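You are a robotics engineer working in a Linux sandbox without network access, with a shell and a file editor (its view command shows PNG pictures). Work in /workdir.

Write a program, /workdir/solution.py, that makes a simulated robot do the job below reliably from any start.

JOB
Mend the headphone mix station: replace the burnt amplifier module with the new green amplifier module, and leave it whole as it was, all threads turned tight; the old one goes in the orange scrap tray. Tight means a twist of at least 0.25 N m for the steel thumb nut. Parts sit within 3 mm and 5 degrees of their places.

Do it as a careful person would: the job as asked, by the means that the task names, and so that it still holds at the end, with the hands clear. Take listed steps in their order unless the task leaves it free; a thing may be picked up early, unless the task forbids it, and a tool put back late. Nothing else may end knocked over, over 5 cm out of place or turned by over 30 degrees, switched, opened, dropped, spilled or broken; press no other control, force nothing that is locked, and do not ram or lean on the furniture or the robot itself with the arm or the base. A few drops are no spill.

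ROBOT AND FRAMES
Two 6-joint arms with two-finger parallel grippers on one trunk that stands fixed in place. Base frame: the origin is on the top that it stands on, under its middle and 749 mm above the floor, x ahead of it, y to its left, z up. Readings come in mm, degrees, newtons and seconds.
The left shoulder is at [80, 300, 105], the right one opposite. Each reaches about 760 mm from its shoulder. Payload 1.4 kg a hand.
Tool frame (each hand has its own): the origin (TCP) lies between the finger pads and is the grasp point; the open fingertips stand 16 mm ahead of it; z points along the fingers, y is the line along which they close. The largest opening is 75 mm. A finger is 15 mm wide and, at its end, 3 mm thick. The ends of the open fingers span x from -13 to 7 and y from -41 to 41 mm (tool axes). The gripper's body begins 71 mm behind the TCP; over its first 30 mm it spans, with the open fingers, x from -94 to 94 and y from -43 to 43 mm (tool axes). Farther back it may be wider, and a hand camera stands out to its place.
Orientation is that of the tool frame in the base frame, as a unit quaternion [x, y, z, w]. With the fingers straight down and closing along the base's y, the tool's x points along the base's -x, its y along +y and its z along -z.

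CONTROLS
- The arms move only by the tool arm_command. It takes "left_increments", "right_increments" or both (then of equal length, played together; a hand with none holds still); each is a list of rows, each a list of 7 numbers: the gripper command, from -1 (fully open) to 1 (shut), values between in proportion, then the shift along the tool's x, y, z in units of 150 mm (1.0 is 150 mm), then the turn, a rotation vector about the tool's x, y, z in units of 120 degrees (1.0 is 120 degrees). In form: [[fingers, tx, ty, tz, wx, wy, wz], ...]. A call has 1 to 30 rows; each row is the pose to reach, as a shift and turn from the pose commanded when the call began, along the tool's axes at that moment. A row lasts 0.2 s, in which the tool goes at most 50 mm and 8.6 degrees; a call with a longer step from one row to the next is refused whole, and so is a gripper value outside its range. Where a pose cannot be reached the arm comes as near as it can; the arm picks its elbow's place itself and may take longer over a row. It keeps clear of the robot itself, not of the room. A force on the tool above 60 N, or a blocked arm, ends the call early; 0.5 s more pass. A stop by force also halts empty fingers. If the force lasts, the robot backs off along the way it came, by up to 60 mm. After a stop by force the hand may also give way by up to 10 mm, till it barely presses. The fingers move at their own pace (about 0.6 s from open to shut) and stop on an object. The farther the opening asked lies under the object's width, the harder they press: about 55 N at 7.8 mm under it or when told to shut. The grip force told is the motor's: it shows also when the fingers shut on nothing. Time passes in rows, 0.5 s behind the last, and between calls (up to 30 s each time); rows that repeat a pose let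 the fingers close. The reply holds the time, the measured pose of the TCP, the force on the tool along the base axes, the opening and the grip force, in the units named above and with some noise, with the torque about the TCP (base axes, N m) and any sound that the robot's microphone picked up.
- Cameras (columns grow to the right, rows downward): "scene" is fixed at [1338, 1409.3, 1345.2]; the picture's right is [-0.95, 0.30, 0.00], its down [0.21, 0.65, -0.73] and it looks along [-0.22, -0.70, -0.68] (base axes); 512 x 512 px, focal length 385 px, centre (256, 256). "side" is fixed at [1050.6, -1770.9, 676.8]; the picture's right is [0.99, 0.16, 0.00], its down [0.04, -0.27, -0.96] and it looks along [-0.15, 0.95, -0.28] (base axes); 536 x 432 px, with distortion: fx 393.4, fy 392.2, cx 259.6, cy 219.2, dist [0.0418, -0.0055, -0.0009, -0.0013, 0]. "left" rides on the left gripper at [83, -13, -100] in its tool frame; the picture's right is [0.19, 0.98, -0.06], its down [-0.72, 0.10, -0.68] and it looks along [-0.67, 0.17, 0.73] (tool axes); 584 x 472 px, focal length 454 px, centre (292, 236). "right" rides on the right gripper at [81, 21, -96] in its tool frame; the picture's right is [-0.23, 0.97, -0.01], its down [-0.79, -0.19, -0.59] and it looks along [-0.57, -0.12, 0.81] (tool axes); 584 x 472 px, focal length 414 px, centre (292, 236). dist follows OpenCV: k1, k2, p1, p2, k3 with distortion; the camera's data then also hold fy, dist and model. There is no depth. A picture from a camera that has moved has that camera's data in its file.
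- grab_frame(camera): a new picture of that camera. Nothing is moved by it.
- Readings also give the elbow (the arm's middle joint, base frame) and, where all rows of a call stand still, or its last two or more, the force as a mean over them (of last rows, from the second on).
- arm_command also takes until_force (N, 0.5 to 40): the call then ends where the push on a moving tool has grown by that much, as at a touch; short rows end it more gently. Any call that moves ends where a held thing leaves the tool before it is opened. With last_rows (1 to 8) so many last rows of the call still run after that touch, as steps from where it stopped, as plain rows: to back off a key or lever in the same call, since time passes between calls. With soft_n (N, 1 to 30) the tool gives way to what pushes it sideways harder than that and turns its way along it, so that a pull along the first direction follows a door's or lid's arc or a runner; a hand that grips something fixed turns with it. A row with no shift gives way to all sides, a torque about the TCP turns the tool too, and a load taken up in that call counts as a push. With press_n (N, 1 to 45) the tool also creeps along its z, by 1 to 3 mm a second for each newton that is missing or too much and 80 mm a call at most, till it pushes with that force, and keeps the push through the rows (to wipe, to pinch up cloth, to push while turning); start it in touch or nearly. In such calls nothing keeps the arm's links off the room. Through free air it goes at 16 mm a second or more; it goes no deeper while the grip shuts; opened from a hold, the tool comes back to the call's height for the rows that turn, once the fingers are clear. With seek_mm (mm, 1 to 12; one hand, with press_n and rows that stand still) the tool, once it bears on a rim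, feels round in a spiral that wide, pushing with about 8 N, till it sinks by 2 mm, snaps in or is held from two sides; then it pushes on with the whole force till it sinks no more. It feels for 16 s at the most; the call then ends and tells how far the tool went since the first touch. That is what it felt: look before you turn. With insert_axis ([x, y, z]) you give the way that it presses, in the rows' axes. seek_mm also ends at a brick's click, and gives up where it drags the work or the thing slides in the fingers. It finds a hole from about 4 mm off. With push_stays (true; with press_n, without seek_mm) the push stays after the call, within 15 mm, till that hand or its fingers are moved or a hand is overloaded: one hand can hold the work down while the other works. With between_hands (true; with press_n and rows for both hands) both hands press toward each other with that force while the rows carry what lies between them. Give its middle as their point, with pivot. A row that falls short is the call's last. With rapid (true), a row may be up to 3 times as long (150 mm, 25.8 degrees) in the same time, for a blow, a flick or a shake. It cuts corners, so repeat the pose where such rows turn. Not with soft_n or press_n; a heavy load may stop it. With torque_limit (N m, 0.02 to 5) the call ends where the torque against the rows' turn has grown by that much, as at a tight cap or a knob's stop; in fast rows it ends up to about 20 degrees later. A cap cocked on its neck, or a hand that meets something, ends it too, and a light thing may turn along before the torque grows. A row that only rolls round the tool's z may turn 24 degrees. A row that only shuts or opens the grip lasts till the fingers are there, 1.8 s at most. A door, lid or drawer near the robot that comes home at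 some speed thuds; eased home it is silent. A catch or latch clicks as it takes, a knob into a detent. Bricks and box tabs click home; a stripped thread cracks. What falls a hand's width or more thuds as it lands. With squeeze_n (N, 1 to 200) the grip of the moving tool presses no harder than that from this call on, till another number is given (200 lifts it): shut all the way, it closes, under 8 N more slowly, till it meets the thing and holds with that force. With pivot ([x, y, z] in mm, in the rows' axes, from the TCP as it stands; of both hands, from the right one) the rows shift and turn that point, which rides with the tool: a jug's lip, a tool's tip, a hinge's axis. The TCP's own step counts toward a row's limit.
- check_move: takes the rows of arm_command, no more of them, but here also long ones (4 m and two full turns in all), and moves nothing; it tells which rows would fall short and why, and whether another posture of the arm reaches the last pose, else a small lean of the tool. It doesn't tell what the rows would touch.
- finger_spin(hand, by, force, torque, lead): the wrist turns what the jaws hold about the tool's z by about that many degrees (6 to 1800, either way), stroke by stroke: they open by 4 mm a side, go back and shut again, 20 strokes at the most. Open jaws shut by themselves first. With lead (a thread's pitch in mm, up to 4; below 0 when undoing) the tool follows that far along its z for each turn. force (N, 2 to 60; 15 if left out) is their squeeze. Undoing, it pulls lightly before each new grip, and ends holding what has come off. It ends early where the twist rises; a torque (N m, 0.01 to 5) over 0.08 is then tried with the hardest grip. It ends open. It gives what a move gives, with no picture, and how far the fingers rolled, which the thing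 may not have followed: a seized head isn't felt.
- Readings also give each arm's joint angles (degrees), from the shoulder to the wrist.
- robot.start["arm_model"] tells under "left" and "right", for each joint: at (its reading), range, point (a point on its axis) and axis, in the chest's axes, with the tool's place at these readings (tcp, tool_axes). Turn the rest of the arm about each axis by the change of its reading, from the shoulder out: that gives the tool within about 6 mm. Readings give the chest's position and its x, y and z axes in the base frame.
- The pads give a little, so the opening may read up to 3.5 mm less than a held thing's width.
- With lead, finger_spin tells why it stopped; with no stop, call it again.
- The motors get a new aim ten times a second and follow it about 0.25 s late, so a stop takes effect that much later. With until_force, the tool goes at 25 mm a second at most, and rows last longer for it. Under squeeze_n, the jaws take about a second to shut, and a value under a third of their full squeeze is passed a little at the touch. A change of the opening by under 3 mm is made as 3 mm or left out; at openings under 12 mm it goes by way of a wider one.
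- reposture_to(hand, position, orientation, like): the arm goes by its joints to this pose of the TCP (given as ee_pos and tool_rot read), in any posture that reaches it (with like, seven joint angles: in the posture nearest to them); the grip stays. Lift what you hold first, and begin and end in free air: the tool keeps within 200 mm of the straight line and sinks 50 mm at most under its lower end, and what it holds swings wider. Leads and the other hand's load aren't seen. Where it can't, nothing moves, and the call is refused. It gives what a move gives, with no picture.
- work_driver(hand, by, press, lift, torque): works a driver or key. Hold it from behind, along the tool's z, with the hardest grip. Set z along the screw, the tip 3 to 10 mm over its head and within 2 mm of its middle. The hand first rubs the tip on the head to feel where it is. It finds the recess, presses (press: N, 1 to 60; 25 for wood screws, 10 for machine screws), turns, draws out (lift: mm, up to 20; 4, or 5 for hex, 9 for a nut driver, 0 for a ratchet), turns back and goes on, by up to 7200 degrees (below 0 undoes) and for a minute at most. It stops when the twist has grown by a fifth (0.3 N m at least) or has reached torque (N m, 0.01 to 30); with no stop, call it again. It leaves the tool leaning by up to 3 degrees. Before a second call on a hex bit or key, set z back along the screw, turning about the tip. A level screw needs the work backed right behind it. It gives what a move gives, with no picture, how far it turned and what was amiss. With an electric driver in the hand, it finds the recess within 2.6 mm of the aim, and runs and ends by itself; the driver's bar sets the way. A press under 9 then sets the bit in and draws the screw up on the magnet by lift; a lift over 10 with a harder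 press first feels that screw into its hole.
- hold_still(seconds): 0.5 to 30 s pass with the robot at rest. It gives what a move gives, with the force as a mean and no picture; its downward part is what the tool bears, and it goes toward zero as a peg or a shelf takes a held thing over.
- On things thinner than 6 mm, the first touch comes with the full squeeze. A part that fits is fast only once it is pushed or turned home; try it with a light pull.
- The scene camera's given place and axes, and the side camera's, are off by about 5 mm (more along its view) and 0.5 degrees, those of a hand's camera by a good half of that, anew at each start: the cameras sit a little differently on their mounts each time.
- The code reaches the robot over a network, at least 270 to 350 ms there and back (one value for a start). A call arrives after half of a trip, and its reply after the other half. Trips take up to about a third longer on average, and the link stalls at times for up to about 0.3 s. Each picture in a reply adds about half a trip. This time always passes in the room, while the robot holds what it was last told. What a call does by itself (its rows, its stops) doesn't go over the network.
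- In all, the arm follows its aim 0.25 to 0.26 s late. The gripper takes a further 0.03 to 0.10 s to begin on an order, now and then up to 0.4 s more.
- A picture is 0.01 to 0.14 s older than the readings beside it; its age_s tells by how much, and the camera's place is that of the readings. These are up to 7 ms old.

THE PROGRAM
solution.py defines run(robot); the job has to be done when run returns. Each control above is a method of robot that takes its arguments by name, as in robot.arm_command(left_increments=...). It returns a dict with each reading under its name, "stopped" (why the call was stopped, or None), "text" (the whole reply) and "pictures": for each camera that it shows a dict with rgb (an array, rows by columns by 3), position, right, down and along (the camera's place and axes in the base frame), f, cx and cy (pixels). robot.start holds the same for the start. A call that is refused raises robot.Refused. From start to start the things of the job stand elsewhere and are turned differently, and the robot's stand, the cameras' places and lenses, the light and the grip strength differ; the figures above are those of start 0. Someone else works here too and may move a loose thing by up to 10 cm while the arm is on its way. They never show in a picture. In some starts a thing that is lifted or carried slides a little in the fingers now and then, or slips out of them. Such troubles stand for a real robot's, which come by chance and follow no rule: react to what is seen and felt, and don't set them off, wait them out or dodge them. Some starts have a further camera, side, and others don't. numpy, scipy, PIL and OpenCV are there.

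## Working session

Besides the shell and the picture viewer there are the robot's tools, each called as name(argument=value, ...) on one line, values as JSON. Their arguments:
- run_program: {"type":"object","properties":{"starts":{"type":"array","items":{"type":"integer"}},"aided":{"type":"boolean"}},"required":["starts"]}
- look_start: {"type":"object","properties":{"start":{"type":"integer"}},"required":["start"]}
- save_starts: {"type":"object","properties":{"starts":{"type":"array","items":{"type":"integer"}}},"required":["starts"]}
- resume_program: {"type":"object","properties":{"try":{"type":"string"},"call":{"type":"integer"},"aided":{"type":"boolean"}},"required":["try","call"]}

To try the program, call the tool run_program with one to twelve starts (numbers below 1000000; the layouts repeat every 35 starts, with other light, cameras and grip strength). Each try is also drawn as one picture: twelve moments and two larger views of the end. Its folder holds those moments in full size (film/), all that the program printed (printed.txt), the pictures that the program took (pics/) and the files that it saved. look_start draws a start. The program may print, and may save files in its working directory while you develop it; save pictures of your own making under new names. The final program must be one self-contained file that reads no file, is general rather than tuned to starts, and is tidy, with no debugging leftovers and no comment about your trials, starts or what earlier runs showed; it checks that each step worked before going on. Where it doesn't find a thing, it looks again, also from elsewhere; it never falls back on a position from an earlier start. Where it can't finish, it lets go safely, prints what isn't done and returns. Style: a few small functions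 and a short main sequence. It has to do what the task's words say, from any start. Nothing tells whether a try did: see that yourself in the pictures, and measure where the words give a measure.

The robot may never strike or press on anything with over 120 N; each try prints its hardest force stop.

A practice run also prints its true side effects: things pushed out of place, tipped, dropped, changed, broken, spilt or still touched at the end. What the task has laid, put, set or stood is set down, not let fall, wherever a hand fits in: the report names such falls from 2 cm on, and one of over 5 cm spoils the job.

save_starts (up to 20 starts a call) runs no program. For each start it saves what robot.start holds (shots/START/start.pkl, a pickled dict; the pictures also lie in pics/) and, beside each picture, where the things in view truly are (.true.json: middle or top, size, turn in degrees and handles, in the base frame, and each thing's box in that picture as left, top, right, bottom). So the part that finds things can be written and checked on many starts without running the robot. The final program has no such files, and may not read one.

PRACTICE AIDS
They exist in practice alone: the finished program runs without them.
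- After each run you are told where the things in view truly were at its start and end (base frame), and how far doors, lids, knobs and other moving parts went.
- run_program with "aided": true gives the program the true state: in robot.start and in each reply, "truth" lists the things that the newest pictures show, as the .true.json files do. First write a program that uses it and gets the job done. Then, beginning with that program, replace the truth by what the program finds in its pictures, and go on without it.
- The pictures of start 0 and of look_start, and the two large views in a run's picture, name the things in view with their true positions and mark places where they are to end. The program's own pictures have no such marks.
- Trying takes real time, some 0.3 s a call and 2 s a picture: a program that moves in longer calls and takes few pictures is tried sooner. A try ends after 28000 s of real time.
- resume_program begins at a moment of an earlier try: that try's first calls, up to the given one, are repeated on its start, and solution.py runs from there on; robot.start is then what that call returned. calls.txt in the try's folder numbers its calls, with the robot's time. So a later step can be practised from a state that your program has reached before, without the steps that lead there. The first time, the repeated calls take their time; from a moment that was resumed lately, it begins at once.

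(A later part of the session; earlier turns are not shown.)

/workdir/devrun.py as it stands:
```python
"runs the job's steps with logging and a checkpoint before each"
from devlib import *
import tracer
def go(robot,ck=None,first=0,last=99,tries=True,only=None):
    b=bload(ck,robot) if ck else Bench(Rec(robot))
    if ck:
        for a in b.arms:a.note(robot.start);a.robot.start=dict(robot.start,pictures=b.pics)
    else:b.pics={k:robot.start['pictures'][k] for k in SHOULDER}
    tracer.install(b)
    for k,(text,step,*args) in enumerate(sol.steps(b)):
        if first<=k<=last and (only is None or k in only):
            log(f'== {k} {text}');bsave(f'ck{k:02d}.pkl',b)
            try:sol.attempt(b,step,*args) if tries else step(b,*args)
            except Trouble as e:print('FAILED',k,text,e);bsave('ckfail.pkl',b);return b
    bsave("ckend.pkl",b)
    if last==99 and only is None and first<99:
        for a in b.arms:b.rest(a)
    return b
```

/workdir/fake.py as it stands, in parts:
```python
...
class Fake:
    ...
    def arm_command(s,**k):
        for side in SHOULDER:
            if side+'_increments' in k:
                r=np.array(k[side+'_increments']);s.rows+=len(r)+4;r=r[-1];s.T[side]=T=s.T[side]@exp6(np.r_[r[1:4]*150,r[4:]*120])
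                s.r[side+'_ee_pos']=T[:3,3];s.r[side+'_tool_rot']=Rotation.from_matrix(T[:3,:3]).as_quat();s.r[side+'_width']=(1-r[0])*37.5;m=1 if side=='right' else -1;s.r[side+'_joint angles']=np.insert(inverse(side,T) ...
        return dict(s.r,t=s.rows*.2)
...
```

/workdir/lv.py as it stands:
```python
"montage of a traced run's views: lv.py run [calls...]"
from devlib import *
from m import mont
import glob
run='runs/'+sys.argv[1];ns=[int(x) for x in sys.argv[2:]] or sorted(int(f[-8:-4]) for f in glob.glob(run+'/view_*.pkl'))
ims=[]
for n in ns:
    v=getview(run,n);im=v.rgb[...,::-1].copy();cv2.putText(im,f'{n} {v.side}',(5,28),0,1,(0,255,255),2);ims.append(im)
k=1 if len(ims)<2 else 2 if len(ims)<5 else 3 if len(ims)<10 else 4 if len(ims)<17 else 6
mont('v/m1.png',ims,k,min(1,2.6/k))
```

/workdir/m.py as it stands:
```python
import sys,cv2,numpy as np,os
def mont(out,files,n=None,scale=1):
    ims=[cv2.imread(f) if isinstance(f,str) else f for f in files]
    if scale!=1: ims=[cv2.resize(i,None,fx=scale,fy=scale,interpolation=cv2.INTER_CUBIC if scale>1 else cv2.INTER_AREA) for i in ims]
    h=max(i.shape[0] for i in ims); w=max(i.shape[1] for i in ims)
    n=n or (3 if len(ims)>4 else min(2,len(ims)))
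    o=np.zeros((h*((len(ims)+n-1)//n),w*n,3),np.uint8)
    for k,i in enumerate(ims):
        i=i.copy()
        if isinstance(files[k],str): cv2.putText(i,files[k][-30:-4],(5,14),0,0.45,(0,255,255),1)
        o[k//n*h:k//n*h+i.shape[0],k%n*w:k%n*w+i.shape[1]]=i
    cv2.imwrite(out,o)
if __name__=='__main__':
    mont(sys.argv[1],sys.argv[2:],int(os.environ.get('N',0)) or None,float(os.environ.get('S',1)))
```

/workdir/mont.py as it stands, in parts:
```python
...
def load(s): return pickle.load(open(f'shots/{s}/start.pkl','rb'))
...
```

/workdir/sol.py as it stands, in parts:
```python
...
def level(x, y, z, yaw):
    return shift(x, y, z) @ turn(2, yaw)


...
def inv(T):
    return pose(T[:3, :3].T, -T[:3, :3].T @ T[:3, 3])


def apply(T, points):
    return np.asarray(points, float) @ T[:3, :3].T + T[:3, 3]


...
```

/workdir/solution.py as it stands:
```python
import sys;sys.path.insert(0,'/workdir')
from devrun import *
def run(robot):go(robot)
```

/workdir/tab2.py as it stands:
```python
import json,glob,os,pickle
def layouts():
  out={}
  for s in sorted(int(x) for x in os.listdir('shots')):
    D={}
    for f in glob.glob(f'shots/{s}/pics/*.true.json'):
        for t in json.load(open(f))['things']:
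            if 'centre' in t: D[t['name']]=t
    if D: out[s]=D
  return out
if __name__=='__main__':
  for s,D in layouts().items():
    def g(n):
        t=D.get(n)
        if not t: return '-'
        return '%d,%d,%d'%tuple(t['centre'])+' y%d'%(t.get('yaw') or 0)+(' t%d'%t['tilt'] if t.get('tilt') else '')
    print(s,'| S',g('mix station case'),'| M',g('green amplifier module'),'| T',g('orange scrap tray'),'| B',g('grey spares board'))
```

```bash
cd /workdir && cp -r src old/src_ctx7 && cp solution.py dev_solution.py && python -c "
import json,glob
for f in sorted(glob.glob('shots/9/pics/*.true.json'))[:4]:
    d=json.load(open(f));print(f)
    for t in (d if isinstance(d,list) else d.get('things',d)):print('  ',str(t)[:200])
" | head -60; grep -h '!' runs/045_start26/log.txt | cut -c1-420 | sed -n '8,16p'
```

```text
shots/9/pics/000_left.true.json
   {'name': 'mix station case', 'centre': [279.0, -213.0, 22.0], 'size': [220.0, 130.0, 58.0], 'yaw': -74.0, 'tilt': 0, 'foot_top_z': [-7.0, 51.0]}
   {'name': 'mix station faceplate', 'centre': [279.0, -213.0, 44.0], 'size': [220.0, 130.0, 23.0], 'yaw': -74.0, 'tilt': 0, 'foot_top_z': [33.0, 56.0]}
   {'name': 'green amplifier module', 'centre': [37.0, -467.0, 13.0], 'size': [30.0, 30.0, 24.0], 'yaw': 89.0, 'tilt': 21, 'foot_top_z': [-3.0, 30.0]}
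   {'name': 'steel thumb nut', 'centre': [336.0, -286.0, 43.0], 'size': [24.0, 24.0, 15.0], 'yaw': -74.0, 'tilt': 0, 'foot_top_z': [36.0, 51.0]}
   {'name': 'red level knob', 'centre': [225.0, -141.0, 48.0], 'size': [23.0, 23.0, 22.0], 'yaw': -74.0, 'tilt': 0, 'foot_top_z': [37.0, 59.0]}
   {'name': 'yellow level knob', 'centre': [237.0, -181.0, 48.0], 'size': [23.0, 23.0, 22.0], 'yaw': -74.0, 'tilt': 0, 'foot_top_z': [37.0, 59.0]}
   {'name': 'green level knob', 'centre': [248.0, -222.0, 48.0], 'size': [23.0, 23.0, 22.0], 'yaw': -74.0, 'tilt': 0, 'foot_top_z': [37.0, 59.0]}
   {'name': 'blue level knob', 'centre': [260.0, -262.0, 48.0], 'size': [23.0, 23.0, 22.0], 'yaw': -74.0, 'tilt': 0, 'foot_top_z': [37.0, 59.0]}
   {'name': 'white level knob', 'centre': [272.0, -302.0, 48.0], 'size': [23.0, 23.0, 22.0], 'yaw': -74.0, 'tilt': 0, 'foot_top_z': [37.0, 59.0]}
   {'name': 'orange scrap tray', 'top': [172.0, -488.0, 6.0], 'size': [80.0, 80.0], 'yaw': -87.0}
   {'name': 'care kit leaflet', 'centre': [581.0, 270.0, 227.0], 'size': [420.0, 193.0, 265.0], 'yaw': -85.0, 'tilt': 0, 'foot_top_z': [95.0, 360.0], 'box': [0, 350, 435, 472]}
   {'name': 'pink polishing cloth', 'centre': [239.0, 356.0, 11.0], 'corners': [[143.0, 333.0, -7.0], [268.0, 243.0, 8.0], [333.0, 306.0, -7.0], [219.0, 466.0, -6.0]], 'top_z': 49.0, 'own_corners': [[219
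   {'name': 'mix station leaflet', 'centre': [621.0, -178.0, 227.0], 'size': [420.0, 193.0, 265.0], 'yaw': -85.0, 'tilt': 0, 'foot_top_z': [95.0, 360.0]}
   {'name': 'orange scrap tray', 'centre': [172.0, -488.0, 13.0], 'size': [90.0, 90.0, 22.0], 'yaw': -87.0, 'tilt': 0, 'foot_top_z': [2.0, 24.0]}
   {'name': 'grey spares board', 'centre': [130.0, -492.0, 1.0], 'size': [130.0, 220.0, 16.0], 'yaw': -86.0, 'tilt': 0, 'foot_top_z': [-7.0, 9.0]}
   {'name': 'box leaflet', 'centre': [660.0, -627.0, 227.0], 'size': [420.0, 193.0, 265.0], 'yaw': -85.0, 'tilt': 0, 'foot_top_z': [95.0, 360.0]}
shots/9/pics/000_right.true.json
   {'name': 'mix station case', 'centre': [279.0, -213.0, 22.0], 'size': [220.0, 130.0, 58.0], 'yaw': -74.0, 'tilt': 0, 'foot_top_z': [-7.0, 51.0]}
   {'name': 'mix station faceplate', 'centre': [279.0, -213.0, 44.0], 'size': [220.0, 130.0, 23.0], 'yaw': -74.0, 'tilt': 0, 'foot_top_z': [33.0, 56.0], 'box': [251, 0, 414, 66]}
   {'name': 'green amplifier module', 'centre': [37.0, -467.0, 13.0], 'size': [30.0, 30.0, 24.0], 'yaw': 89.0, 'tilt': 21, 'foot_top_z': [-3.0, 30.0]}
   {'name': 'steel thumb nut', 'centre': [336.0, -286.0, 43.0], 'size': [24.0, 24.0, 15.0], 'yaw': -74.0, 'tilt': 0, 'foot_top_z': [36.0, 51.0], 'box': [287, 0, 319, 5]}
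   {'name': 'red level knob', 'centre': [225.0, -141.0, 48.0], 'size': [23.0, 23.0, 22.0], 'yaw': -74.0, 'tilt': 0, 'foot_top_z': [37.0, 59.0]}
   {'name': 'yellow level knob', 'centre': [237.0, -181.0, 48.0], 'size': [23.0, 23.0, 22.0], 'yaw': -74.0, 'tilt': 0, 'foot_top_z': [37.0, 59.0]}
   {'name': 'green level knob', 'centre': [248.0, -222.0, 48.0], 'size': [23.0, 23.0, 22.0], 'yaw': -74.0, 'tilt': 0, 'foot_top_z': [37.0, 59.0]}
   {'name': 'blue level knob', 'centre': [260.0, -262.0, 48.0], 'size': [23.0, 23.0, 22.0], 'yaw': -74.0, 'tilt': 0, 'foot_top_z': [37.0, 59.0]}
   {'name': 'white level knob', 'centre': [272.0, -302.0, 48.0], 'size': [23.0, 23.0, 22.0], 'yaw': -74.0, 'tilt': 0, 'foot_top_z': [37.0, 59.0]}
   {'name': 'orange scrap tray', 'top': [172.0, -488.0, 6.0], 'size': [80.0, 80.0], 'yaw': -87.0}
   {'name': 'care kit leaflet', 'centre': [581.0, 270.0, 227.0], 'size': [420.0, 193.0, 265.0], 'yaw': -85.0, 'tilt': 0, 'foot_top_z': [95.0, 360.0]}
   {'name': 'pink polishing cloth', 'centre': [239.0, 356.0, 11.0], 'corners': [[143.0, 333.0, -7.0], [268.0, 243.0, 8.0], [333.0, 306.0, -7.0], [219.0, 466.0, -6.0]], 'top_z': 49.0, 'own_corners': [[219
   {'name': 'mix station leaflet', 'centre': [621.0, -178.0, 227.0], 'size': [420.0, 193.0, 265.0], 'yaw': -85.0, 'tilt': 0, 'foot_top_z': [95.0, 360.0], 'box': [209, 399, 478, 472]}
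   {'name': 'orange scrap tray', 'centre': [172.0, -488.0, 13.0], 'size': [90.0, 90.0, 22.0], 'yaw': -87.0, 'tilt': 0, 'foot_top_z': [2.0, 24.0]}
   {'name': 'grey spares board', 'centre': [130.0, -492.0, 1.0], 'size': [130.0, 220.0, 16.0], 'yaw': -86.0, 'tilt': 0, 'foot_top_z': [-7.0, 9.0]}
   {'name': 'box leaflet', 'centre': [660.0, -627.0, 227.0], 'size': [420.0, 193.0, 265.0], 'yaw': -85.0, 'tilt': 0, 'foot_top_z': [95.0, 360.0]}
shots/9/pics/000_scene.true.json
   {'name': 'mix station case', 'centre': [279.0, -213.0, 22.0], 'size': [220.0, 130.0, 58.0], 'yaw': -74.0, 'tilt': 0, 'foot_top_z': [-7.0, 51.0], 'box': [355, 252, 384, 283]}
   {'name': 'mix station faceplate', 'centre': [279.0, -213.0, 44.0], 'size': [220.0, 130.0, 23.0], 'yaw': -74.0, 'tilt': 0, 'foot_top_z': [33.0, 56.0], 'box': [358, 247, 385, 281]}
   {'name': 'green amplifier module', 'centre': [37.0, -467.0, 13.0], 'size': [30.0, 30.0, 24.0], 'yaw': 89.0, 'tilt': 21, 'foot_top_z': [-3.0, 30.0], 'box': [310, 284, 318, 291]}
   {'name': 'steel thumb nut', 'centre': [336.0, -286.0, 43.0], 'size': [24.0, 24.0, 15.0], 'yaw': -74.0, 'tilt': 0, 'foot_top_z': [36.0, 51.0]}
   {'name': 'red level knob', 'centre': [225.0, -141.0, 48.0], 'size': [23.0, 23.0, 22.0], 'yaw': -74.0, 'tilt': 0, 'foot_top_z': [37.0, 59.0]}
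   {'name': 'yellow level knob', 'centre': [237.0, -181.0, 48.0], 'size': [23.0, 23.0, 22.0], 'yaw': -74.0, 'tilt': 0, 'foot_top_z': [37.0, 59.0]}
   {'name': 'green level knob', 'centre': [248.0, -222.0, 48.0], 'size': [23.0, 23.0, 22.0], 'yaw': -74.0, 'tilt': 0, 'foot_top_z': [37.0, 59.0]}
   {'name': 'blue level knob', 'centre': [260.0, -262.0, 48.0], 'size': [23.0, 23.0, 22.0], 'yaw': -74.0, 'tilt': 0, 'foot_top_z': [37.0, 59.0]}
   {'name': 'white level knob', 'centre': [272.0, -302.0, 48.0], 'size': [23.0, 23.0, 22.0], 'yaw': -74.0, 'tilt': 0, 'foot_top_z': [37.0, 59.0]}
   {'name': 'orange scrap tray', 'top': [172.0, -488.0, 6.0], 'size': [80.0, 80.0], 'yaw': -87.0}
   {'name': 'care kit leaflet', 'centre': [581.0, 270.0, 227.0], 'size': [420.0, 193.0, 265.0], 'yaw': -85.0, 'tilt': 0, 'foot_top_z': [95.0, 360.0], 'box': [424, 146, 487, 231]}
   {'name': 'pink polishing cloth', 'centre': [239.0, 356.0, 11.0], 'corners': [[143.0, 333.0, -7.0], [268.0, 243.0, 8.0], [333.0, 306.0, -7.0], [219.0, 466.0, -6.0]], 'top_z': 49.0, 'own_corners': [[219
   {'name': 'mix station leaflet', 'centre': [621.0, -178.0, 227.0], 'size': [420.0, 193.0, 265.0], 'yaw': -85.0, 'tilt': 0, 'foot_top_z': [95.0, 360.0], 'box': [424, 210, 500, 308]}
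   {'name': 'orange scrap tray', 'centre': [172.0, -488.0, 13.0], 'size': [90.0, 90.0, 22.0], 'yaw': -87.0, 'tilt': 0, 'foot_top_z': [2.0, 24.0], 'box': [328, 289, 349, 312]}
   {'name': 'grey spares board', 'centre': [130.0, -492.0, 1.0], 'size': [130.0, 220.0, 16.0], 'yaw': -86.0, 'tilt': 0, 'foot_top_z': [-7.0, 9.0], 'box': [306, 283, 353, 317]}
   {'name': 'box leaflet', 'centre': [660.0, -627.0, 227.0], 'size': [420.0, 193.0, 265.0], 'yaw': -85.0, 'tilt': 0, 'foot_top_z': [95.0, 360.0], 'box': [424, 298, 512, 423]}
shots/9/pics/000_side.true.json
   {'name': 'mix station case', 'centre': [279.0, -213.0, 22.0], 'size': [220.0, 130.0, 58.0], 'yaw': -74.0, 'tilt': 0, 'foot_top_z': [-7.0, 51.0], 'box': [346, 233, 403, 265]}
   {'name': 'mix station faceplate', 'centre': [279.0, -213.0, 44.0], 'size': [220.0, 130.0, 23.0], 'yaw': -74.0, 'tilt': 0, 'foot_top_z': [33.0, 56.0], 'box': [346, 226, 403, 255]}
   {'name': 'green amplifier module', 'centre': [37.0, -467.0, 13.0], 'size': [30.0, 30.0, 24.0], 'yaw': 89.0, 'tilt': 21, 'foot_top_z': [-3.0, 30.0], 'box': [266, 239, 280, 249]}
   {'name': 'steel thumb nut', 'centre': [336.0, -286.0, 43.0], 'size': [24.0, 24.0, 15.0], 'yaw': -74.0, 'tilt': 0, 'foot_top_z': [36.0, 51.0], 'box': [374, 244, 384, 250]}
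   {'name': 'red level knob', 'centre': [225.0, -141.0, 48.0], 'size': [23.0, 23.0, 22.0], 'yaw': -74.0, 'tilt': 0, 'foot_top_z': [37.0, 59.0], 'box': [371, 222, 377, 230]}
   {'name': 'yellow level knob', 'centre': [237.0, -181.0, 48.0], 'size': [23.0, 23.0, 22.0], 'yaw': -74.0, 'tilt': 0, 'foot_top_z': [37.0, 59.0], 'box': [368, 226, 374, 234]}
   {'name': 'green level knob', 'centre': [248.0, -222.0, 48.0], 'size': [23.0, 23.0, 22.0], 'yaw': -74.0, 'tilt': 0, 'foot_top_z': [37.0, 59.0], 'box': [364, 230, 370, 238]}
   {'name': 'blue level knob', 'centre': [260.0, -262.0, 48.0], 'size': [23.0, 23.0, 22.0], 'yaw': -74.0, 'tilt': 0, 'foot_top_z': [37.0, 59.0], 'box': [360, 233, 367, 242]}
   ! 722 ['stopped in row 22 (right hand): the torque grew by the amount asked; the commanded pose is now the measured one']
   ! 755 ['left hand out of reach, approached as far as the arm can: row 28 (row 28: the arm would meet the other arm; short by 7.0 mm and 1.0 degrees)']
   ! 756 ['left hand out of reach, approached as far as the arm can: row 1 (row 1: the arm would meet the other arm; short by 20.0 mm and 6.0 degrees)']
   ! 757 ['left hand out of reach, approached as far as the arm can: row 1 (row 1: the arm would meet the other arm; short by 20.0 mm and 6.0 degrees)']
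   ! 758 ['left hand out of reach, approached as far as the arm can: row 1 (row 1: the arm would meet the other arm; short by 21.0 mm and 5.0 degrees)']
   ! 759 ['left hand out of reach, approached as far as the arm can: row 1 (row 1: the arm would meet the other arm; short by 20.0 mm and 6.0 degrees)']
   ! 762 ['left hand out of reach, approached as far as the arm can: row 1 (row 1: the arm would meet the other arm; short by 21.0 mm and 6.0 degrees)']
   ! 763 ['left hand out of reach, approached as far as the arm can: row 1 (row 1: the arm would meet the other arm; short by 20.0 mm and 6.0 degrees)']
   ! 764 ['left hand out of reach, approached as far as the arm can: row 1 (row 1: the arm would meet the other arm; short by 20.0 mm and 6.0 degrees)']
```

```bash
cd /workdir && python sm.py 045 | cut -c1-2500; cat t8.py seg.py gd.py
```

```text
### 045_start2 
0: 192s @0 | 1: 62s @59 | 2: 59s @89 | 3: 54s @122 | 4: 58s @150 | 5: 59s @180 | 6: 181s @213 | 7: 195s @296 | 8: 38s @384 | 9: 103s @404 | 10: 73s td2 @459 l-0.17 s[0.54 0.42] | 11: 65s td1 @510 | 12: 212s td1 @556 !638 T s[-1.13 3.57] | 13: 286s td1 @644 !660 stopped in row 3 (left hand): the force on the tool passed its limit at 6; X660 the left arm was stopped: stopped in row 3 (left hand): the force on t; X670 the right thumb nut is not where it was; !773 T s[0.16 0.39] | 14: 68s td1 @779 !782 right row 1: joint 4 at its end (1 is at the shoulder); short by 27.0 mm ; s[-0.23 -0.29] | 15: 41s td1 @825 s[0.04 0.32] | 16: 46s td1 @852 s[0.62 1.14] | 17: 43s td1 @879 s[0.53 2.68] | 18: 42s td1 @904 s[-0.34 -0.79]
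### 045_start26 FAILED 13 screw the right thumb nut tight the left arm finds no clear way
0: 216s @0 | 1: 69s @66 | 2: 57s @99 | 3: 57s @129 | 4: 65s @160 | 5: 64s @193 | 6: 176s @225 | 7: 318s @305 | 8: 39s @468 | 9: 115s @488 | 10: 67s td2 @548 l-0.72 s[0.85 0.57] | 11: 53s td1 @595 | 12: 215s td1 @631 !722 T s[ 0.68 -8.26] | 13: 309s @728 X732 the right thumb nut is not where it was; X744 the right thumb nut is not where it was; !755 left row 28: the arm would meet the other arm; short by 7.0 mm and 1.0 de; !756 left row 1: the arm would meet the other arm; short by 20.0 mm and 6.0 de; !757 left row 1: the arm would meet the other arm; short by 20.0 mm and 6.0 de; !758 left row 1: the arm would meet the other arm; short by 21.0 mm and 5.0 de; X758 the left arm finds no clear way; !759 left row 1: the arm would meet the other arm; short by 20.0 mm and 6.0 de; ...
### 045_start3 
0: 197s @0 | 1: 70s @61 | 2: 60s @96 | 3: 57s @127 | 4: 60s @158 | 5: 64s @190 | 6: 191s @221 | 7: 192s @309 | 8: 31s @391 | 9: 106s @410 | 10: 74s td2 @465 l-0.72 s[0.16 0.57] | 11: 47s td1 @506 | 12: 198s td1 @540 !618 T s[-0. -0.96] | 13: 318s td1 @624 !714 left row 17: the arm would meet the other arm; short by 29.0 mm and 4.0 d; !715 left row 1: the arm would meet the other arm; short by 35.0 mm and 2.0 de; !716 left row 1: the arm would meet the other arm; short by 35.0 mm and 2.0 de; !717 left row 1: the arm would meet the other arm; short by 34.0 mm and 2.0 de; X717 the left arm finds no clear way; !723 left row 1: the arm would meet the other arm; short by 29.0 mm and 2.0 de; !724 left row 1: the arm would meet the other arm; short by 33.0 mm and 2.0 de; !725 left row 1: the arm would meet the other arm; short by 36.0 mm and 2.0 de; ... | 14: 87s td1 @768 X772 the red knob is not where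 it was; s[ 1.2 -0.31] | 15: 48s td1 @814 s[0.74 0.23] | 16: 37s td1 @850 s[ 0.85 -1.3 ] | 17: 40s td1 @876 s[-0.17 -2.69] | 18: 163s td1 @900 !906 right row 3: the arm would meet the robot's body; short by 5.0 mm and 0.0; X906 the right arm cannot reach; !924 right row 3: the arm would meet the robot's body; short by 7.0 mm and 0.0; X924 the right arm cannot reach; !940 right row 2: the arm would meet the robot's body; short by 5.0 mm and 0.0; X940 the right arm cannot reach; s[-0.07 -2.01]
### 045_start9 FAILED 10 plug in the new module the new module is nowhere to be seen
0: 213s @0 | 1: 59s @70 | 2: 57s @98 | 3: 52s @126 | 4: 62s @154 | 5: 58s @186 | 6: 200s @217 | 7: 188s @301 | 8: 34s @385 | 9: 73s @404 | 10: 630s @442 X460 no hand can take the new module; X493 no hand can take the new module; X534 no hand can take the new module; X543 no hand can take the new module; X550 no hand can take the new module; X574 the new module is not where it was; X648 the new module is nowhere to be seen;
from fake import *
from tab2 import layouts
import resource
def make(st,D):
    b=Bench(Rec(Fake(st)));S=D['mix station case'];b.calibration.restart_station(level(*S['centre'][:2],S['centre'][2]+14,S['yaw']));b.explored=True
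    t=D['orange scrap tray'];b.tray.T=level(*t['centre'][:2],t['centre'][2]-11,t['yaw'])
    m=D.get('green amplifier module',dict(centre=[332,313,14],yaw=40));b.new.T=level(*m['centre'],m['yaw'])@turn(0,m.get('tilt') or 0)@shift(z=-12)
    return b
if __name__=='__main__':
  L=layouts()
  for st in map(int,sys.argv[1:]):
    b=make(st,L[st]);out=[];t=time.time()
    for p in b.knobs+[b.old]:
        if p is b.old:
            for n in b.nuts:
                try:a,y0,y1=plan_turning(b,n,b.arms);out.append(f'N{a.side[0]}{y1-y0}')
                except Trouble:out.append('Nfail')
                n.seated=False
            b.plate.seated=False
        try:a,g,h=plan_pull(b,p);out.append('%s%.0f'%(a.side[0],b.why[0])+(' p%.0f g%.0f b%.0f c%.0f bend%.0f (%.0f,%.0f) l%.0f'%(tilt_of(g@DOWN),*b.why[1:]) if p is b.old else ''))
        except Trouble:out.append('FAIL|')
        p.seated=False
    print(st,*out,'cpu%.0f'%(time.time()-t),flush=True)
  print(resource.getrusage(0).ru_maxrss/1e3)
"log lines of a run between two calls"
import sys,re
run,a,b=sys.argv[1],int(sys.argv[2]),int(sys.argv[3]);w=int(sys.argv[4]) if sys.argv[4:] else 150;n=0
for l in open(f'/workdir/runs/{run}/log.txt'):
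    if m:=re.match(r' *!? *(\d+) ',l):n=int(m[1])
    if a<=n<=b and not(sys.argv[5:] and re.search(sys.argv[5],l)):print(re.sub(r'(?<=\S) +',' ',l.rstrip()).replace('hand out of reach, approached as far as the arm can','OOR')[:w])
"gd.py run ck call...: model gaps at the moment of a guard stop"
from devlib import *
run=sys.argv[1];b=bload(f'runs/{run}/ck{sys.argv[2]}.pkl');AR={a.side:a for a in b.arms}
names=['f']*(2*len(FINGER))+['slide']*9+['motor']*3+['brk']*3+['cam']+['wr%d'%k for k in range(3)]+['fore%d'%k for k in range(5)]+['up%d'%k for k in range(5)]
for n in map(int,sys.argv[3:]):
    Q={};C={}
    for l in open(f'runs/{run}/joints.txt'):
        w=l.split()
        if int(w[0])>n:break
        v=np.array(w[4:],float)[:42].reshape(7,6);Q[w[1]]=v[4];C[w[1]]=v[3];goal=v[2];side=w[1]
    print(n,side,Q,'goal',goal)
    A=AR[side];B=A.other
    for tag,q in(('now',Q[side]),('goal',goal)):
      for true in(False,True):
        c,r=spheres(A,q,30,true);o,ro=spheres(B,C[B.side],30,true);D=norm(c[:,None]-o)-r[:,None]-ro;i,j=np.unravel_index(D.argmin(),D.shape)
        g=[gap_to_boxes(c[k:k+1],r[k],boxes_at(SAME,TRUNK)) for k in range(len(r))]
        print('  ',tag,true,'%.1f'%D.min(),names[i],c[i].round(),names[j],o[j].round(),'trunk %.1f'%min(g),names[np.argmin(g)],c[np.argmin(g)].round(),'self %.1f'%gap_to_itself(c,r))
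```

```bash
cd /workdir && cat > solution.py <<'E'
import numpy as np,time
def show(tag,r):
    print(tag,'t',r.get('t'),'L',r.get('left_ee_pos'),r.get('left_contact_force'),'R',r.get('right_ee_pos'),r.get('stopped'),[l[:300] for l in r['text'].split('\n') if not l.startswith(('left_','right_','chest','t:'))])
def run(robot):
    def rows(g,v,n):return [[g]+list(np.array(v)*(k+1)/n/[150,150,150,120,120,120]) for k in range(n)]
    show('a',robot.arm_command(left_increments=rows(1,[0,-140,0,0,0,0],6)))
    show('b',robot.arm_command(left_increments=rows(1,[0,0,112,0,0,0],14)))
    show('c',robot.hold_still(seconds=.5))
    for v in([0,0,-30,0,0,0],[0,0,0,0,0,150],[200,300,0,0,0,0],[0,440,100,0,0,0]):
        r=robot.check_move(right_increments=rows(-1,v,20));print(list(r),r['text'])
    show('c2',robot.hold_still(seconds=.5))
    show('d',robot.arm_command(right_increments=rows(-1,[0,0,0,0,0,150],20)))
    show('e',robot.hold_still(seconds=.5))
    show('f',robot.arm_command(left_increments=rows(1,[0,0,-112,0,0,0],14)))
    show('g',robot.arm_command(right_increments=rows(-1,[0,0,0,0,0,-118],20)))
    print(robot.hold_still(seconds=.5)['right_joint angles'])
    show('h',robot.arm_command(right_increments=rows(-1,[0,440,0,0,0,0],20)))
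    for v in([0,-20,0,0,0,0],[0,0,0,0,0,0],[0,3,0,0,0,0],[0,0,-20,0,0,0],[20,0,0,0,0,0],[-20,0,0,0,0,0],[0,-1,0,0,0,0]):
        r=robot.check_move(right_increments=rows(-1,v,1));print(v,r['text'])
    show('i',robot.arm_command(right_increments=rows(-1,[0,-100,0,0,0,0],5)))
E
```

```text
(no output)
```

run_program(starts=[9])

```text
start 9: the program ran to its end; ended at 32 s after 22 calls; force stops 0; side effects: none; picture: runs/046_start9/film.png
truly, at the start (base frame, mm): mix station case middle [279.0, -213.0, 22.0], turned -74.0 degrees; mix station faceplate middle [279.0, -213.0, 44.0], turned -74.0 degrees; green amplifier module middle [37.0, -467.0, 13.0], turned 89.0 degrees; steel thumb nut middle [336.0, -286.0, 43.0], turned -74.0 degrees; red level knob middle [225.0, -141.0, 48.0], turned -74.0 degrees; yellow level knob middle [237.0, -181.0, 48.0], turned -74.0 degrees; green level knob middle [248.0, -222.0, 48.0], turned -74.0 degrees; blue level knob middle [260.0, -262.0, 48.0], turned -74.0 degrees; white level knob middle [272.0, -302.0, 48.0], turned -74.0 degrees; orange scrap tray top [172.0, -488.0, 6.0], turned -87.0 degrees; care kit leaflet middle [581.0, 270.0, 227.0], turned -85.0 degrees; pink polishing cloth middle [239.0, 356.0, 11.0], its own corners [[219.0, 466.0, -6.0], [244.0, 374.0, -7.0], [333.0, 306.0, -7.0], [143.0, 333.0, -7.0]], 32% lying open; mix station leaflet middle [621.0, -178.0, 227.0], turned -85.0 degrees; orange scrap tray middle [172.0, -488.0, 13.0], turned -87.0 degrees; grey spares board middle [130.0, -492.0, 1.0], turned -86.0 degrees; box leaflet middle [660.0, -627.0, 227.0], turned -85.0 degrees
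truly, at the end (base frame, mm): mix station case middle [279.0, -213.0, 22.0], turned -74.0 degrees; mix station faceplate middle [279.0, -213.0, 44.0], turned -74.0 degrees; green amplifier module middle [37.0, -467.0, 13.0], turned 89.0 degrees; steel thumb nut middle [336.0, -286.0, 43.0], turned -74.0 degrees; red level knob middle [225.0, -141.0, 48.0], turned -74.0 degrees; yellow level knob middle [237.0, -181.0, 48.0], turned -74.0 degrees; green level knob middle [248.0, -222.0, 48.0], turned -74.0 degrees; blue level knob middle [260.0, -262.0, 48.0], turned -74.0 degrees; white level knob middle [272.0, -302.0, 48.0], turned -74.0 degrees; orange scrap tray top [172.0, -488.0, 6.0], turned -87.0 degrees; care kit leaflet middle [581.0, 270.0, 227.0], turned -85.0 degrees; mix station leaflet middle [621.0, -178.0, 227.0], turned -85.0 degrees; pink polishing cloth middle [239.0, 356.0, 11.0], its own corners [[219.0, 466.0, -6.0], [244.0, 374.0, -7.0], [333.0, 306.0, -7.0], [143.0, 333.0, -7.0]], 32% lying open; orange scrap tray middle [172.0, -488.0, 13.0], turned -87.0 degrees; grey spares board middle [130.0, -492.0, 1.0], turned -86.0 degrees
hort: row 17, 18, 19, 20 (row 17: joint 6 at its end (1 is at the shoulder); short by 1.0 mm and 4.0 degrees; no clear posture reaches the last pose from here)
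['stopped', 'text', 'every row is in reach', 'pictures'] every row is in reach
['stopped', 'text', 'right hand would fall short', 'pictures'] right hand would fall short: row 14, 15, 16, 17, 18, 19, 20 (row 14: joint 4 at its end (1 is at the shoulder); short by 8.0 mm and 0.0 degrees; no clear posture reaches the last pose from here)
c2 t 9.8 L [389.9, 155.1, 14.2] [0.0, -0.1, 1.2] R [397.9, -293.9, 120.1] None []
d t 14.2 L [389.9, 155.1, 14.2] [-0.3, -0.1, 1.1] R [398.5, -296.2, 118.3] None ['right hand out of reach, approached as far as the arm can: row 17 (row 17: joint 6 at its end (1 is at the shoulder); short by 2.0 mm and 4.0 degrees)', "right joints allow a turn about the tool's z of: [0.0, -240.0]"]
e t 15.5 L [389.9, 155.1, 14.2] [0.0, 0.6, 1.8] R [397.7, -296.1, 117.6] None []
f t 19.1 L [392.8, 155.7, 112.4] [-1.4, 0.6, -2.5] R [397.7, -296.1, 117.6] None ["left joints allow a turn about the tool's z of: [140.0, -100.0]"]
g t 24.0 L [393.0, 155.4, 112.2] [1.1, -0.3, -1.6] R [397.0, -296.5, 121.8] None ["right joints allow a turn about the tool's z of: [110.0, -130.0]"]
[-0.5, 25.5, 0.0, 74.2, 81.4, 89.3, 6.2]
h t 27.8 L [393.0, 155.4, 112.2] [0.1, 0.4, -1.0] R [414.8, -141.5, 122.9] None ['right hand out of reach, approached as far as the arm can: row 8 (row 8: joint 4 at its end (1 is at the shoulder); short by 20.0 mm and 0.0 degrees)', "right joints allow a turn about the tool's z of: [90.0, -10.0]"]
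[0, -20, 0, 0, 0, 0] every row is in reach
[0, 0, 0, 0, 0, 0] every row is in reach
[0, 3, 0, 0, 0, 0] every row is in reach
[0, 0, -20, 0, 0, 0] right hand would fall short: row 1 (row 1: joint 4 at its end (1 is at the shoulder); short by 19.0 mm and 0.0 degrees; no clear posture reaches the last pose from here; it does with the tool turned by [15.0, -2.0, 0.0] degrees about the base axes)
[20, 0, 0, 0, 0, 0] every row is in reach
[-20, 0, 0, 0, 0, 0] right hand would fall short: row 1 (row 1: joint 4 at its end (1 is at the shoulder); short by 16.0 mm and 0.0 degrees; no clear posture reaches the last pose from here; it does with the tool turned by [15.0, -2.0, 0.0] degrees about the base axes)
[0, -1, 0, 0, 0, 0] every row is in reach
i t 31.9 L [393.0, 155.3, 112.2] [-0.6, 0.3, -2.5] R [403.2, -238.2, 115.4] None ["right joints allow a turn about the tool's z of: [100.0, -140.0]"]
```

```bash
cd /workdir && head -8 runs/046_start9/printed.txt | cut -c1-260; cat runs/046_start9/calls.txt | cut -c1-120; python -c "
import pickle;d=pickle.load(open('shots/9/start.pkl','rb'));print(d['left_ee_pos'],d['right_ee_pos'])"
```

```text
a t 2.1 L [393.8, 157.1, 121.3] [0.4, 0.3, 0.4] R [397.9, -293.9, 120.1] None ["left joints allow a turn about the tool's z of: [140.0, -100.0]"]
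b t 5.8 L [389.9, 155.0, 14.1] [0.8, 0.8, 1.4] R [397.9, -293.9, 120.1] None ["left joints allow a turn about the tool's z of: [140.0, -100.0]"]
c t 7.1 L [389.9, 155.1, 14.2] [-0.1, 0.8, 1.4] R [397.9, -293.9, 120.1] None []
['stopped', 'text', 'right hand would fall short', 'pictures'] right hand would fall short: row 20 (row 20: joint 4 at its end (1 is at the shoulder); short by 3.0 mm and 0.0 degrees; no clear posture reaches the last pose from here; it does with the tool turn
['stopped', 'text', 'right hand would fall short', 'pictures'] right hand would fall short: row 17, 18, 19, 20 (row 17: joint 6 at its end (1 is at the shoulder); short by 1.0 mm and 4.0 degrees; no clear posture reaches the last pose from here)
['stopped', 'text', 'every row is in reach', 'pictures'] every row is in reach
['stopped', 'text', 'right hand would fall short', 'pictures'] right hand would fall short: row 14, 15, 16, 17, 18, 19, 20 (row 14: joint 4 at its end (1 is at the shoulder); short by 8.0 mm and 0.0 degrees; no clear posture reaches the last pose from here)
c2 t 9.8 L [389.9, 155.1, 14.2] [0.0, -0.1, 1.2] R [397.9, -293.9, 120.1] None []
1 2.1 s arm_command
2 5.8 s arm_command
3 7.1 s hold_still
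4 7.4 s check_move
5 7.8 s check_move
6 8.1 s check_move
7 8.5 s check_move
8 9.8 s hold_still
9 14.2 s arm_command
10 15.5 s hold_still
11 19.1 s arm_command
12 24.0 s arm_command
13 25.3 s hold_still
14 27.8 s arm_command
15 28.1 s check_move
16 28.4 s check_move
17 28.8 s check_move
18 29.1 s check_move
19 29.4 s check_move
20 29.8 s check_move
21 30.1 s check_move
22 31.9 s arm_command
[391.9, 294.2, 119.1] [397.9, -294.0, 120.1]
```

```bash
cd /workdir && cp dev_solution.py solution.py && grep -h "stopped in" runs/*/log.txt | sed 's/[0-9.]\+/N/g; s/left\|right/S/g' | sort | uniq -c | cut -c1-300; ls runs/045_start9/view_00[0-7]*.pkl | sed 's/.*view_//;s/.pkl//' | tr '\n' ' '; python seg.py 045_start9 0 70 170 | head -60; python lv.py 045_start9 $(ls runs/045_start9/view_00[0-7]*.pkl | sed 's/.*view_0*//;s/.pkl//' | head -13)
```

```text
      1      N x take: the S arm was stopped: stopped in row N (S hand): the force on the tool passed its limit at N N (the readings are from after the stop); the commanded pose is now the measured one
      1     N x pick_up: the S arm was stopped: stopped in row N (S hand): the force on the tool passed its limit at N N (the readings are from after the stop); the commanded pose is now the measured one
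      1    ! N ['stopped in row N (S hand): the force on the tool passed its limit at N N (the readings are from after the stop); the commanded pose is now the measured one']
     11    ! N ['stopped in row N (S hand): the torque grew by the amount asked; the commanded pose is now the measured one']
      1    N x fetch: the S arm was stopped: stopped in row N (S hand): the force on the tool passed its limit at N N (the readings are from after the stop); the commanded pose is now the measured one
      1   N push S N [-N  N  N  N  N   N] N N N = {'stopped': 'stopped in row N  F[-N  N  N] wN (N N N y-N tN) 
      1   N x start_thread: the S arm was stopped: stopped in row N (S hand): the force on the tool passed its limit at N N (the readings are from after the stop); the commanded pose is now the measured one
      1  N x park: the S arm was stopped: stopped in row N (S hand): the held thing S the tool; the commanded pose is now the measured one
      1  N x screw_on: the S arm was stopped: stopped in row N (S hand): the force on the tool passed its limit at N N (the readings are from after the stop); the commanded pose is now the measured one
0001 0002 0005 0007 0010 0013 0016 0018 0021 0024 0027 0029 0031 0033 0036 0039 0041 0043 0046 0048 0050 0052 0056 0060 0062 0064 0066 0068 0070 0074 0077 0079 == 0 find the station, the tray and the new module
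0 t0 > survey
 33 sight left 0.87/464 [ 4.41 6.49 9.04 -0.27 2.98 -0.01] moved [19.25 5.74 -0.73]
 36 sight right 0.84/315 [ 0.31 -8.02 -6.87 -1.76 -0.54 1.29] moved [-0.04 2.27 0.26]
 39 sight left 0.73/257 [ 1.99 0.29 1.2 0.47 -0.57 0.26] moved [ 1.56 -0.1 0.58]
 41 sight left 0.83/386 [-0.93 2.56 -0.37 0.17 0.39 0.03] moved [ 2.3 -0.12 0.32]
 43 sight left 0.88/430 [-0.46 2.25 0.6 -0.25 -0.09 0.28] moved [ 0.46 0.01 -0.23]
 46 sight right 0.86/350 [-2.1 -0.92 0.11 -0.26 0.41 0.07] moved [-0.8 -0.56 -0.09]
 48 sight right 0.88/362 [ 1.49 1.64 0.39 0.32 -0.06 -0.41] moved [0.67 0.44 0.06]
 50 sight right 0.92/85 [ 1.31 -0.27 -1.22 0.08 -0.26 -0.11] moved [-0.4 -1. -0.13]
 50 t138 > find scrap tray
  52 locate scrap tray = True (170.7 -493.9 -1.0 y1.5 t1.8)
 52 t146 > find new module
  56 locate new module = False (259.4 -238.4 25.2 y-147.7 t99.7)
  60 locate new module = False (259.4 -238.4 25.2 y-147.7 t99.7)
  62 locate new module = False (259.4 -238.4 25.2 y-147.7 t99.7)
  64 locate new module = False (259.4 -238.4 25.2 y-147.7 t99.7)
  66 locate new module = True (255.1 -211.7 14.0 y102.7 t82.6)
  68 locate new module = False (255.1 -211.7 14.0 y102.7 t82.6)
  70 locate new module = True (257.8 -214.0 10.7 y92.0 t78.5)
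 70 plan_spot right faceplate (0.0 26.0 19.0 y0.0 t180.0) = (205.4 48.5 -1.3 y-39.2 t0.0) 330.00
70 plan_lift = right (0.0 26.0 19.0 y0.0 t180.0) (205.4 48.5 -1.3 y-39.2 t0.0)
== 1 take off the red knob
70 t213 > pull_off red knob
 70 plan_hold red knob = right (-0.6 -1.0 22.0 y-120.0 t174.0) (-96.5 11.2 12.8 y-72.9 t124.6) 40.35 cpu3
 70 t213 > take right red knob (-0.6 -1.0 22.0 y-120.0 t174.0)
```

View /workdir/v/m1.png

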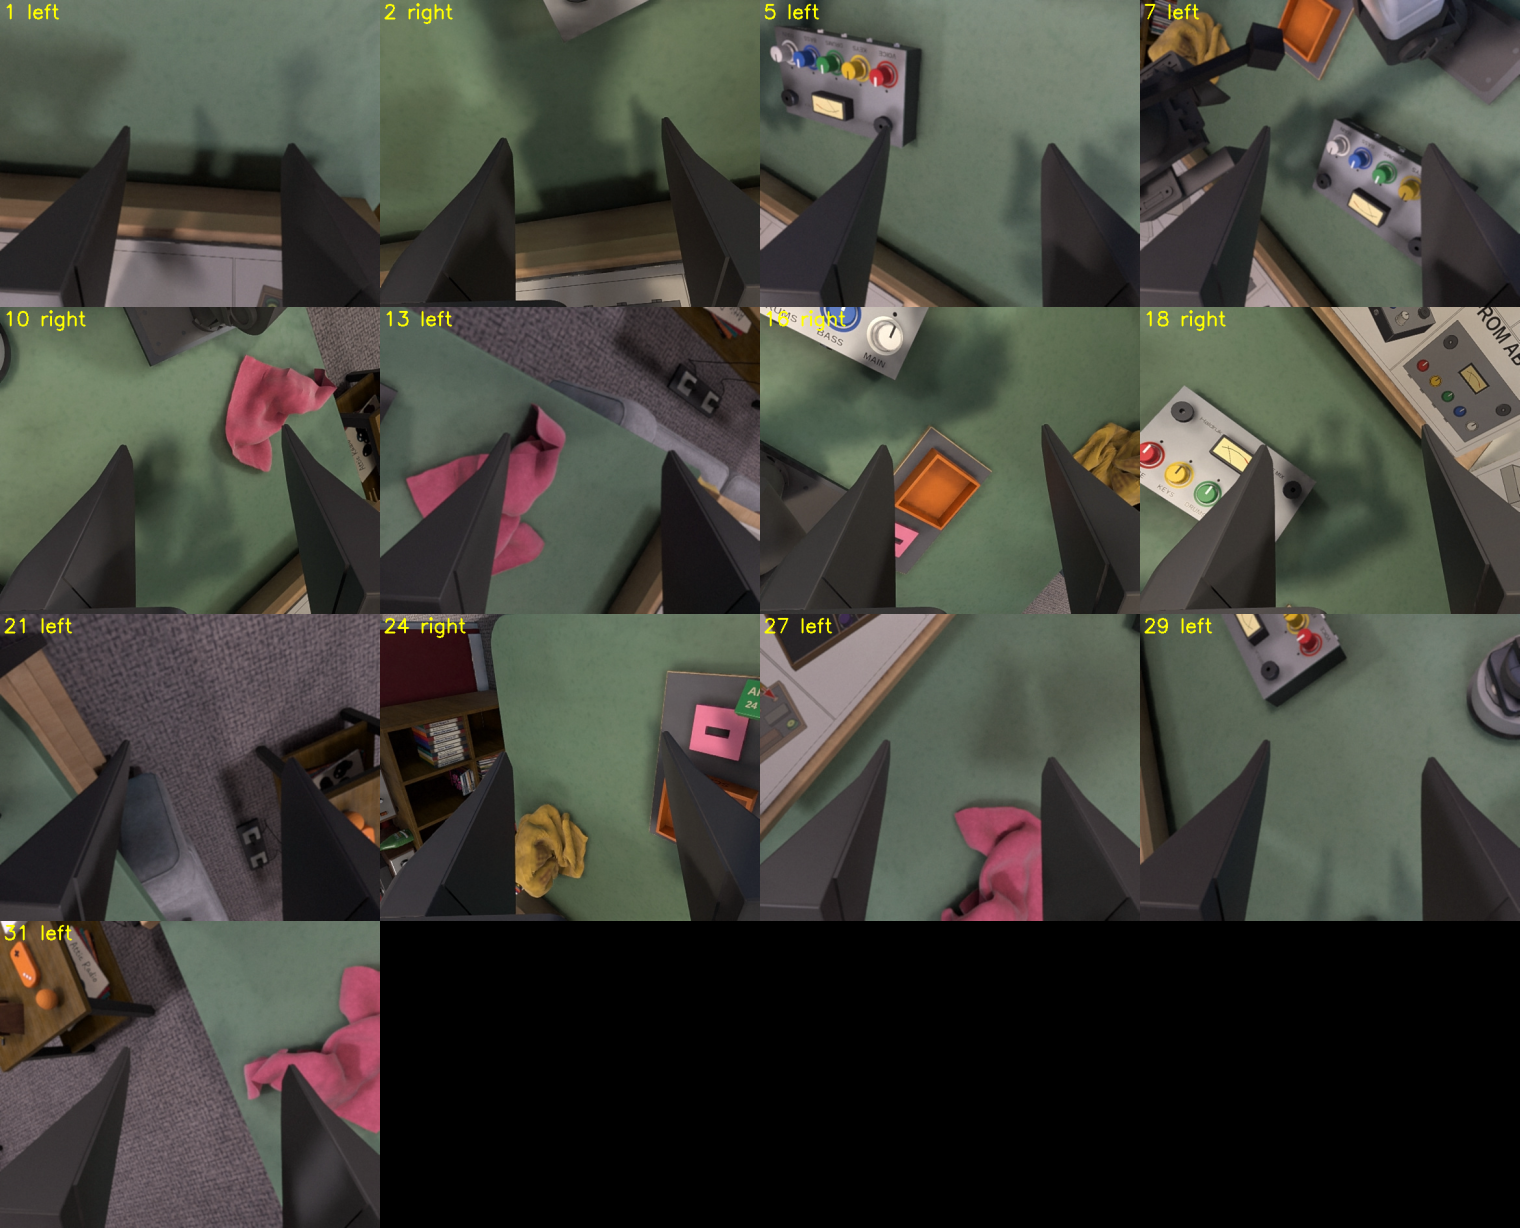

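```bash
cd /workdir && python -c "
from devlib import *
from tab2 import layouts
L=layouts()
for st,D in sorted(L.items()):
    t=D['orange scrap tray'];m=D.get('green amplifier module');s=D['mix station case'];bd=D.get('grey spares board')
    if m:print(st,'S',s['centre'],s['yaw'],'tray',t['centre'],'mod',m['centre'],m.get('tilt'),'rel',apply(inv(level(*bd['centre'],bd['yaw'])),m['centre']).round(),'foot over table',m['foot_top_z'][0]-s['foot_top_z'][0])
    else:print(st,'no module')
"; grep -h "locate" runs/045_start{2,3,26}/log.txt | awk '{$1="";print}' | cut -c1-90 | grep -v "t[0-4]\.[0-9])" | head -50
```

```text
0 S [244.0, -215.0, 20.0] 85.0 tray [218.0, 227.0, 11.0] mod [336.0, 318.0, 12.0] 0 rel [ 47. -96.  13.] foot over table 9.0
1 S [301.0, -195.0, 21.0] -93.0 tray [206.0, -527.0, 12.0] mod [22.0, -535.0, 7.0] 40 rel [ -19. -123.    7.] foot over table -4.0
2 S [261.0, -26.0, 28.0] 89.0 tray [218.0, 222.0, 19.0] mod [408.0, 167.0, 11.0] 0 rel [ -62. -127.    4.] foot over table 0.0
3 S [295.0, -134.0, 23.0] 121.0 tray [256.0, 215.0, 14.0] mod [396.0, 252.0, 15.0] 0 rel [ 43. -88.  13.] foot over table 9.0
4 S [327.0, -43.0, 23.0] 89.0 tray [237.0, 220.0, 14.0] mod [362.0, 171.0, 6.0] 0 rel [-85. -74.   4.] foot over table 0.0
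5 S [339.0, -200.0, 26.0] 58.0 tray [295.0, 280.0, 17.0] mod [424.0, 338.0, 9.0] 0 rel [  94. -106.    4.] foot over table 0.0
6 S [236.0, -84.0, 22.0] 125.0 tray [227.0, 240.0, 13.0] mod [381.0, 285.0, 14.0] 0 rel [  12. -102.   13.] foot over table 9.0
7 S [234.0, -207.0, 25.0] -100.0 tray [215.0, -442.0, 16.0] mod [98.0, -580.0, 8.0] 0 rel [ 91. -75.   4.] foot over table 0.0
8 S [289.0, -7.0, 23.0] 113.0 tray [274.0, 225.0, 14.0] mod [432.0, 220.0, 15.0] 0 rel [  -8. -106.   13.] foot over table 9.0
9 S [279.0, -213.0, 22.0] -74.0 tray [172.0, -488.0, 13.0] mod [37.0, -467.0, 13.0] 21 rel [-31. -91.  12.] foot over table 4.0
10 S [222.0, -127.0, 23.0] -61.0 tray [219.0, -557.0, 14.0] mod [140.0, -596.0, 15.0] 0 rel [ 52. -31.  13.] foot over table 9.0
11 S [301.0, -166.0, 22.0] -136.0 tray [175.0, -571.0, 13.0] mod [107.0, -544.0, 14.0] 21 rel [-27. -18.  13.] foot over table 4.0
12 S [353.0, 22.0, 25.0] 75.0 tray [277.0, 242.0, 16.0] mod [456.0, 228.0, 8.0] 21 rel [   4. -134.    4.] foot over table -5.0
13 no module
15 S [218.0, -105.0, 23.0] 54.0 tray [324.0, 285.0, 14.0] mod [462.0, 218.0, 15.0] 0 rel [ -51. -101.   13.] foot over table 9.0
16 S [373.0, 98.0, 23.0] 97.0 tray [285.0, 385.0, 14.0] mod [421.0, 309.0, 15.0] 0 rel [-59. -89.  13.] foot over table 9.0
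17 S [339.0, 34.0, 22.0] 44.0 tray [248.0, 278.0, 13.0] mod [384.0, 312.0, 14.0] 0 rel [ 55. -78.  13.] foot over table 9.0
18 S [322.0, -180.0, 20.0] 78.0 tray [198.0, 199.0, 11.0] mod [288.0, 340.0, 3.0] 21 rel [ 85. -54.   4.] foot over table -4.0
19 S [203.0, -107.0, 27.0] 92.0 tray [210.0, 237.0, 18.0] mod [337.0, 286.0, 19.0] 0 rel [ 50. -86.  13.] foot over table 9.0
20 S [279.0, -217.0, 20.0] -53.0 tray [156.0, -486.0, 11.0] mod [81.0, -523.0, 11.0] 21 rel [ 39. -33.  12.] foot over table 4.0
21 S [220.0, 16.0, 23.0] 70.0 tray [215.0, 257.0, 14.0] mod [352.0, 240.0, 15.0] 0 rel [-47. -84.  13.] foot over table 9.0
22 S [345.0, -164.0, 20.0] 49.0 tray [360.0, 211.0, 11.0] mod [479.0, 233.0, 12.0] 0 rel [ 56. -90.  13.] foot over table 9.0
23 S [247.0, -193.0, 27.0] -103.0 tray [268.0, -525.0, 18.0] mod [53.0, -606.0, 10.0] 21 rel [  62. -132.    4.] foot over table -5.0
24 S [291.0, -98.0, 27.0] -22.0 tray [165.0, -577.0, 18.0] mod [38.0, -502.0, 19.0] 0 rel [-56. -91.  13.] foot over table 9.0
25 S [192.0, -7.0, 28.0] 101.0 tray [307.0, 224.0, 19.0] mod [419.0, 303.0, 11.0] 0 rel [ 99. -10.   4.] foot over table 0.0
26 S [343.0, -46.0, 27.0] 23.0 tray [279.0, 329.0, 18.0] mod [394.0, 331.0, 19.0] 0 rel [ 50. -75.  13.] foot over table 9.0
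27 S [339.0, -16.0, 21.0] 88.0 tray [276.0, 342.0, 12.0] mod [452.0, 258.0, 4.0] 0 rel [ -85. -112.    4.] foot over table 0.0
28 S [240.0, -113.0, 24.0] 26.0 tray [273.0, 270.0, 15.0] mod [354.0, 258.0, 18.0] 0 rel [  0. -55.  15.] foot over table 11.0
29 S [213.0, -89.0, 28.0] -179.0 tray [252.0, 254.0, 19.0] mod [326.0, 299.0, 20.0] 0 rel [ 59. -27.  13.] foot over table 9.0
30 S [207.0, -13.0, 27.0] 21.0 tray [227.0, 233.0, 18.0] mod [382.0, 188.0, 19.0] 0 rel [ -35. -108.   13.] foot over table 9.0
31 S [316.0, -1.0, 29.0] 132.0 tray [287.0, 245.0, 20.0] mod [349.0, 314.0, 21.0] 0 rel [ 54. -23.  13.] foot over table 9.0
32 S [263.0, -39.0, 27.0] 20.0 tray [272.0, 239.0, 18.0] mod [381.0, 265.0, 19.0] 0 rel [ 44. -53.  13.] foot over table 9.0
33 S [201.0, -33.0, 28.0] -147.0 tray [248.0, -474.0, 19.0] mod [97.0, -494.0, 21.0] 5 rel [ 20. -93.  14.] foot over table 8.0
34 S [324.0, -1.0, 22.0] 84.0 tray [223.0, 211.0, 13.0] mod [300.0, 256.0, 14.0] 0 rel [ 51. -26.  13.] foot over table 9.0
35 S [244.0, -215.0, 20.0] 85.0 tray [218.0, 227.0, 11.0] mod [336.0, 318.0, 12.0] 0 rel [ 47. -96.  13.] foot over table 9.0
36 S [301.0, -195.0, 21.0] -93.0 tray [206.0, -527.0, 12.0] mod [14.0, -528.0, 7.0] 90 rel [ -27. -130.    7.] foot over table 0.0
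49 S [403.0, -17.0, 21.0] 55.0 tray [270.0, 219.0, 12.0] mod [423.0, 359.0, 13.0] 21 rel [ 47. -82.  13.] foot over table 4.0
 locate new module = True (408.5 238.7 4.2 y-135.3 t9.9)
 locate white knob = True (136.2 150.3 -6.5 y134.3 t5.4)
 locate right thumb nut = True (212.3 -104.5 23.1 y110.8 t50.2)
```

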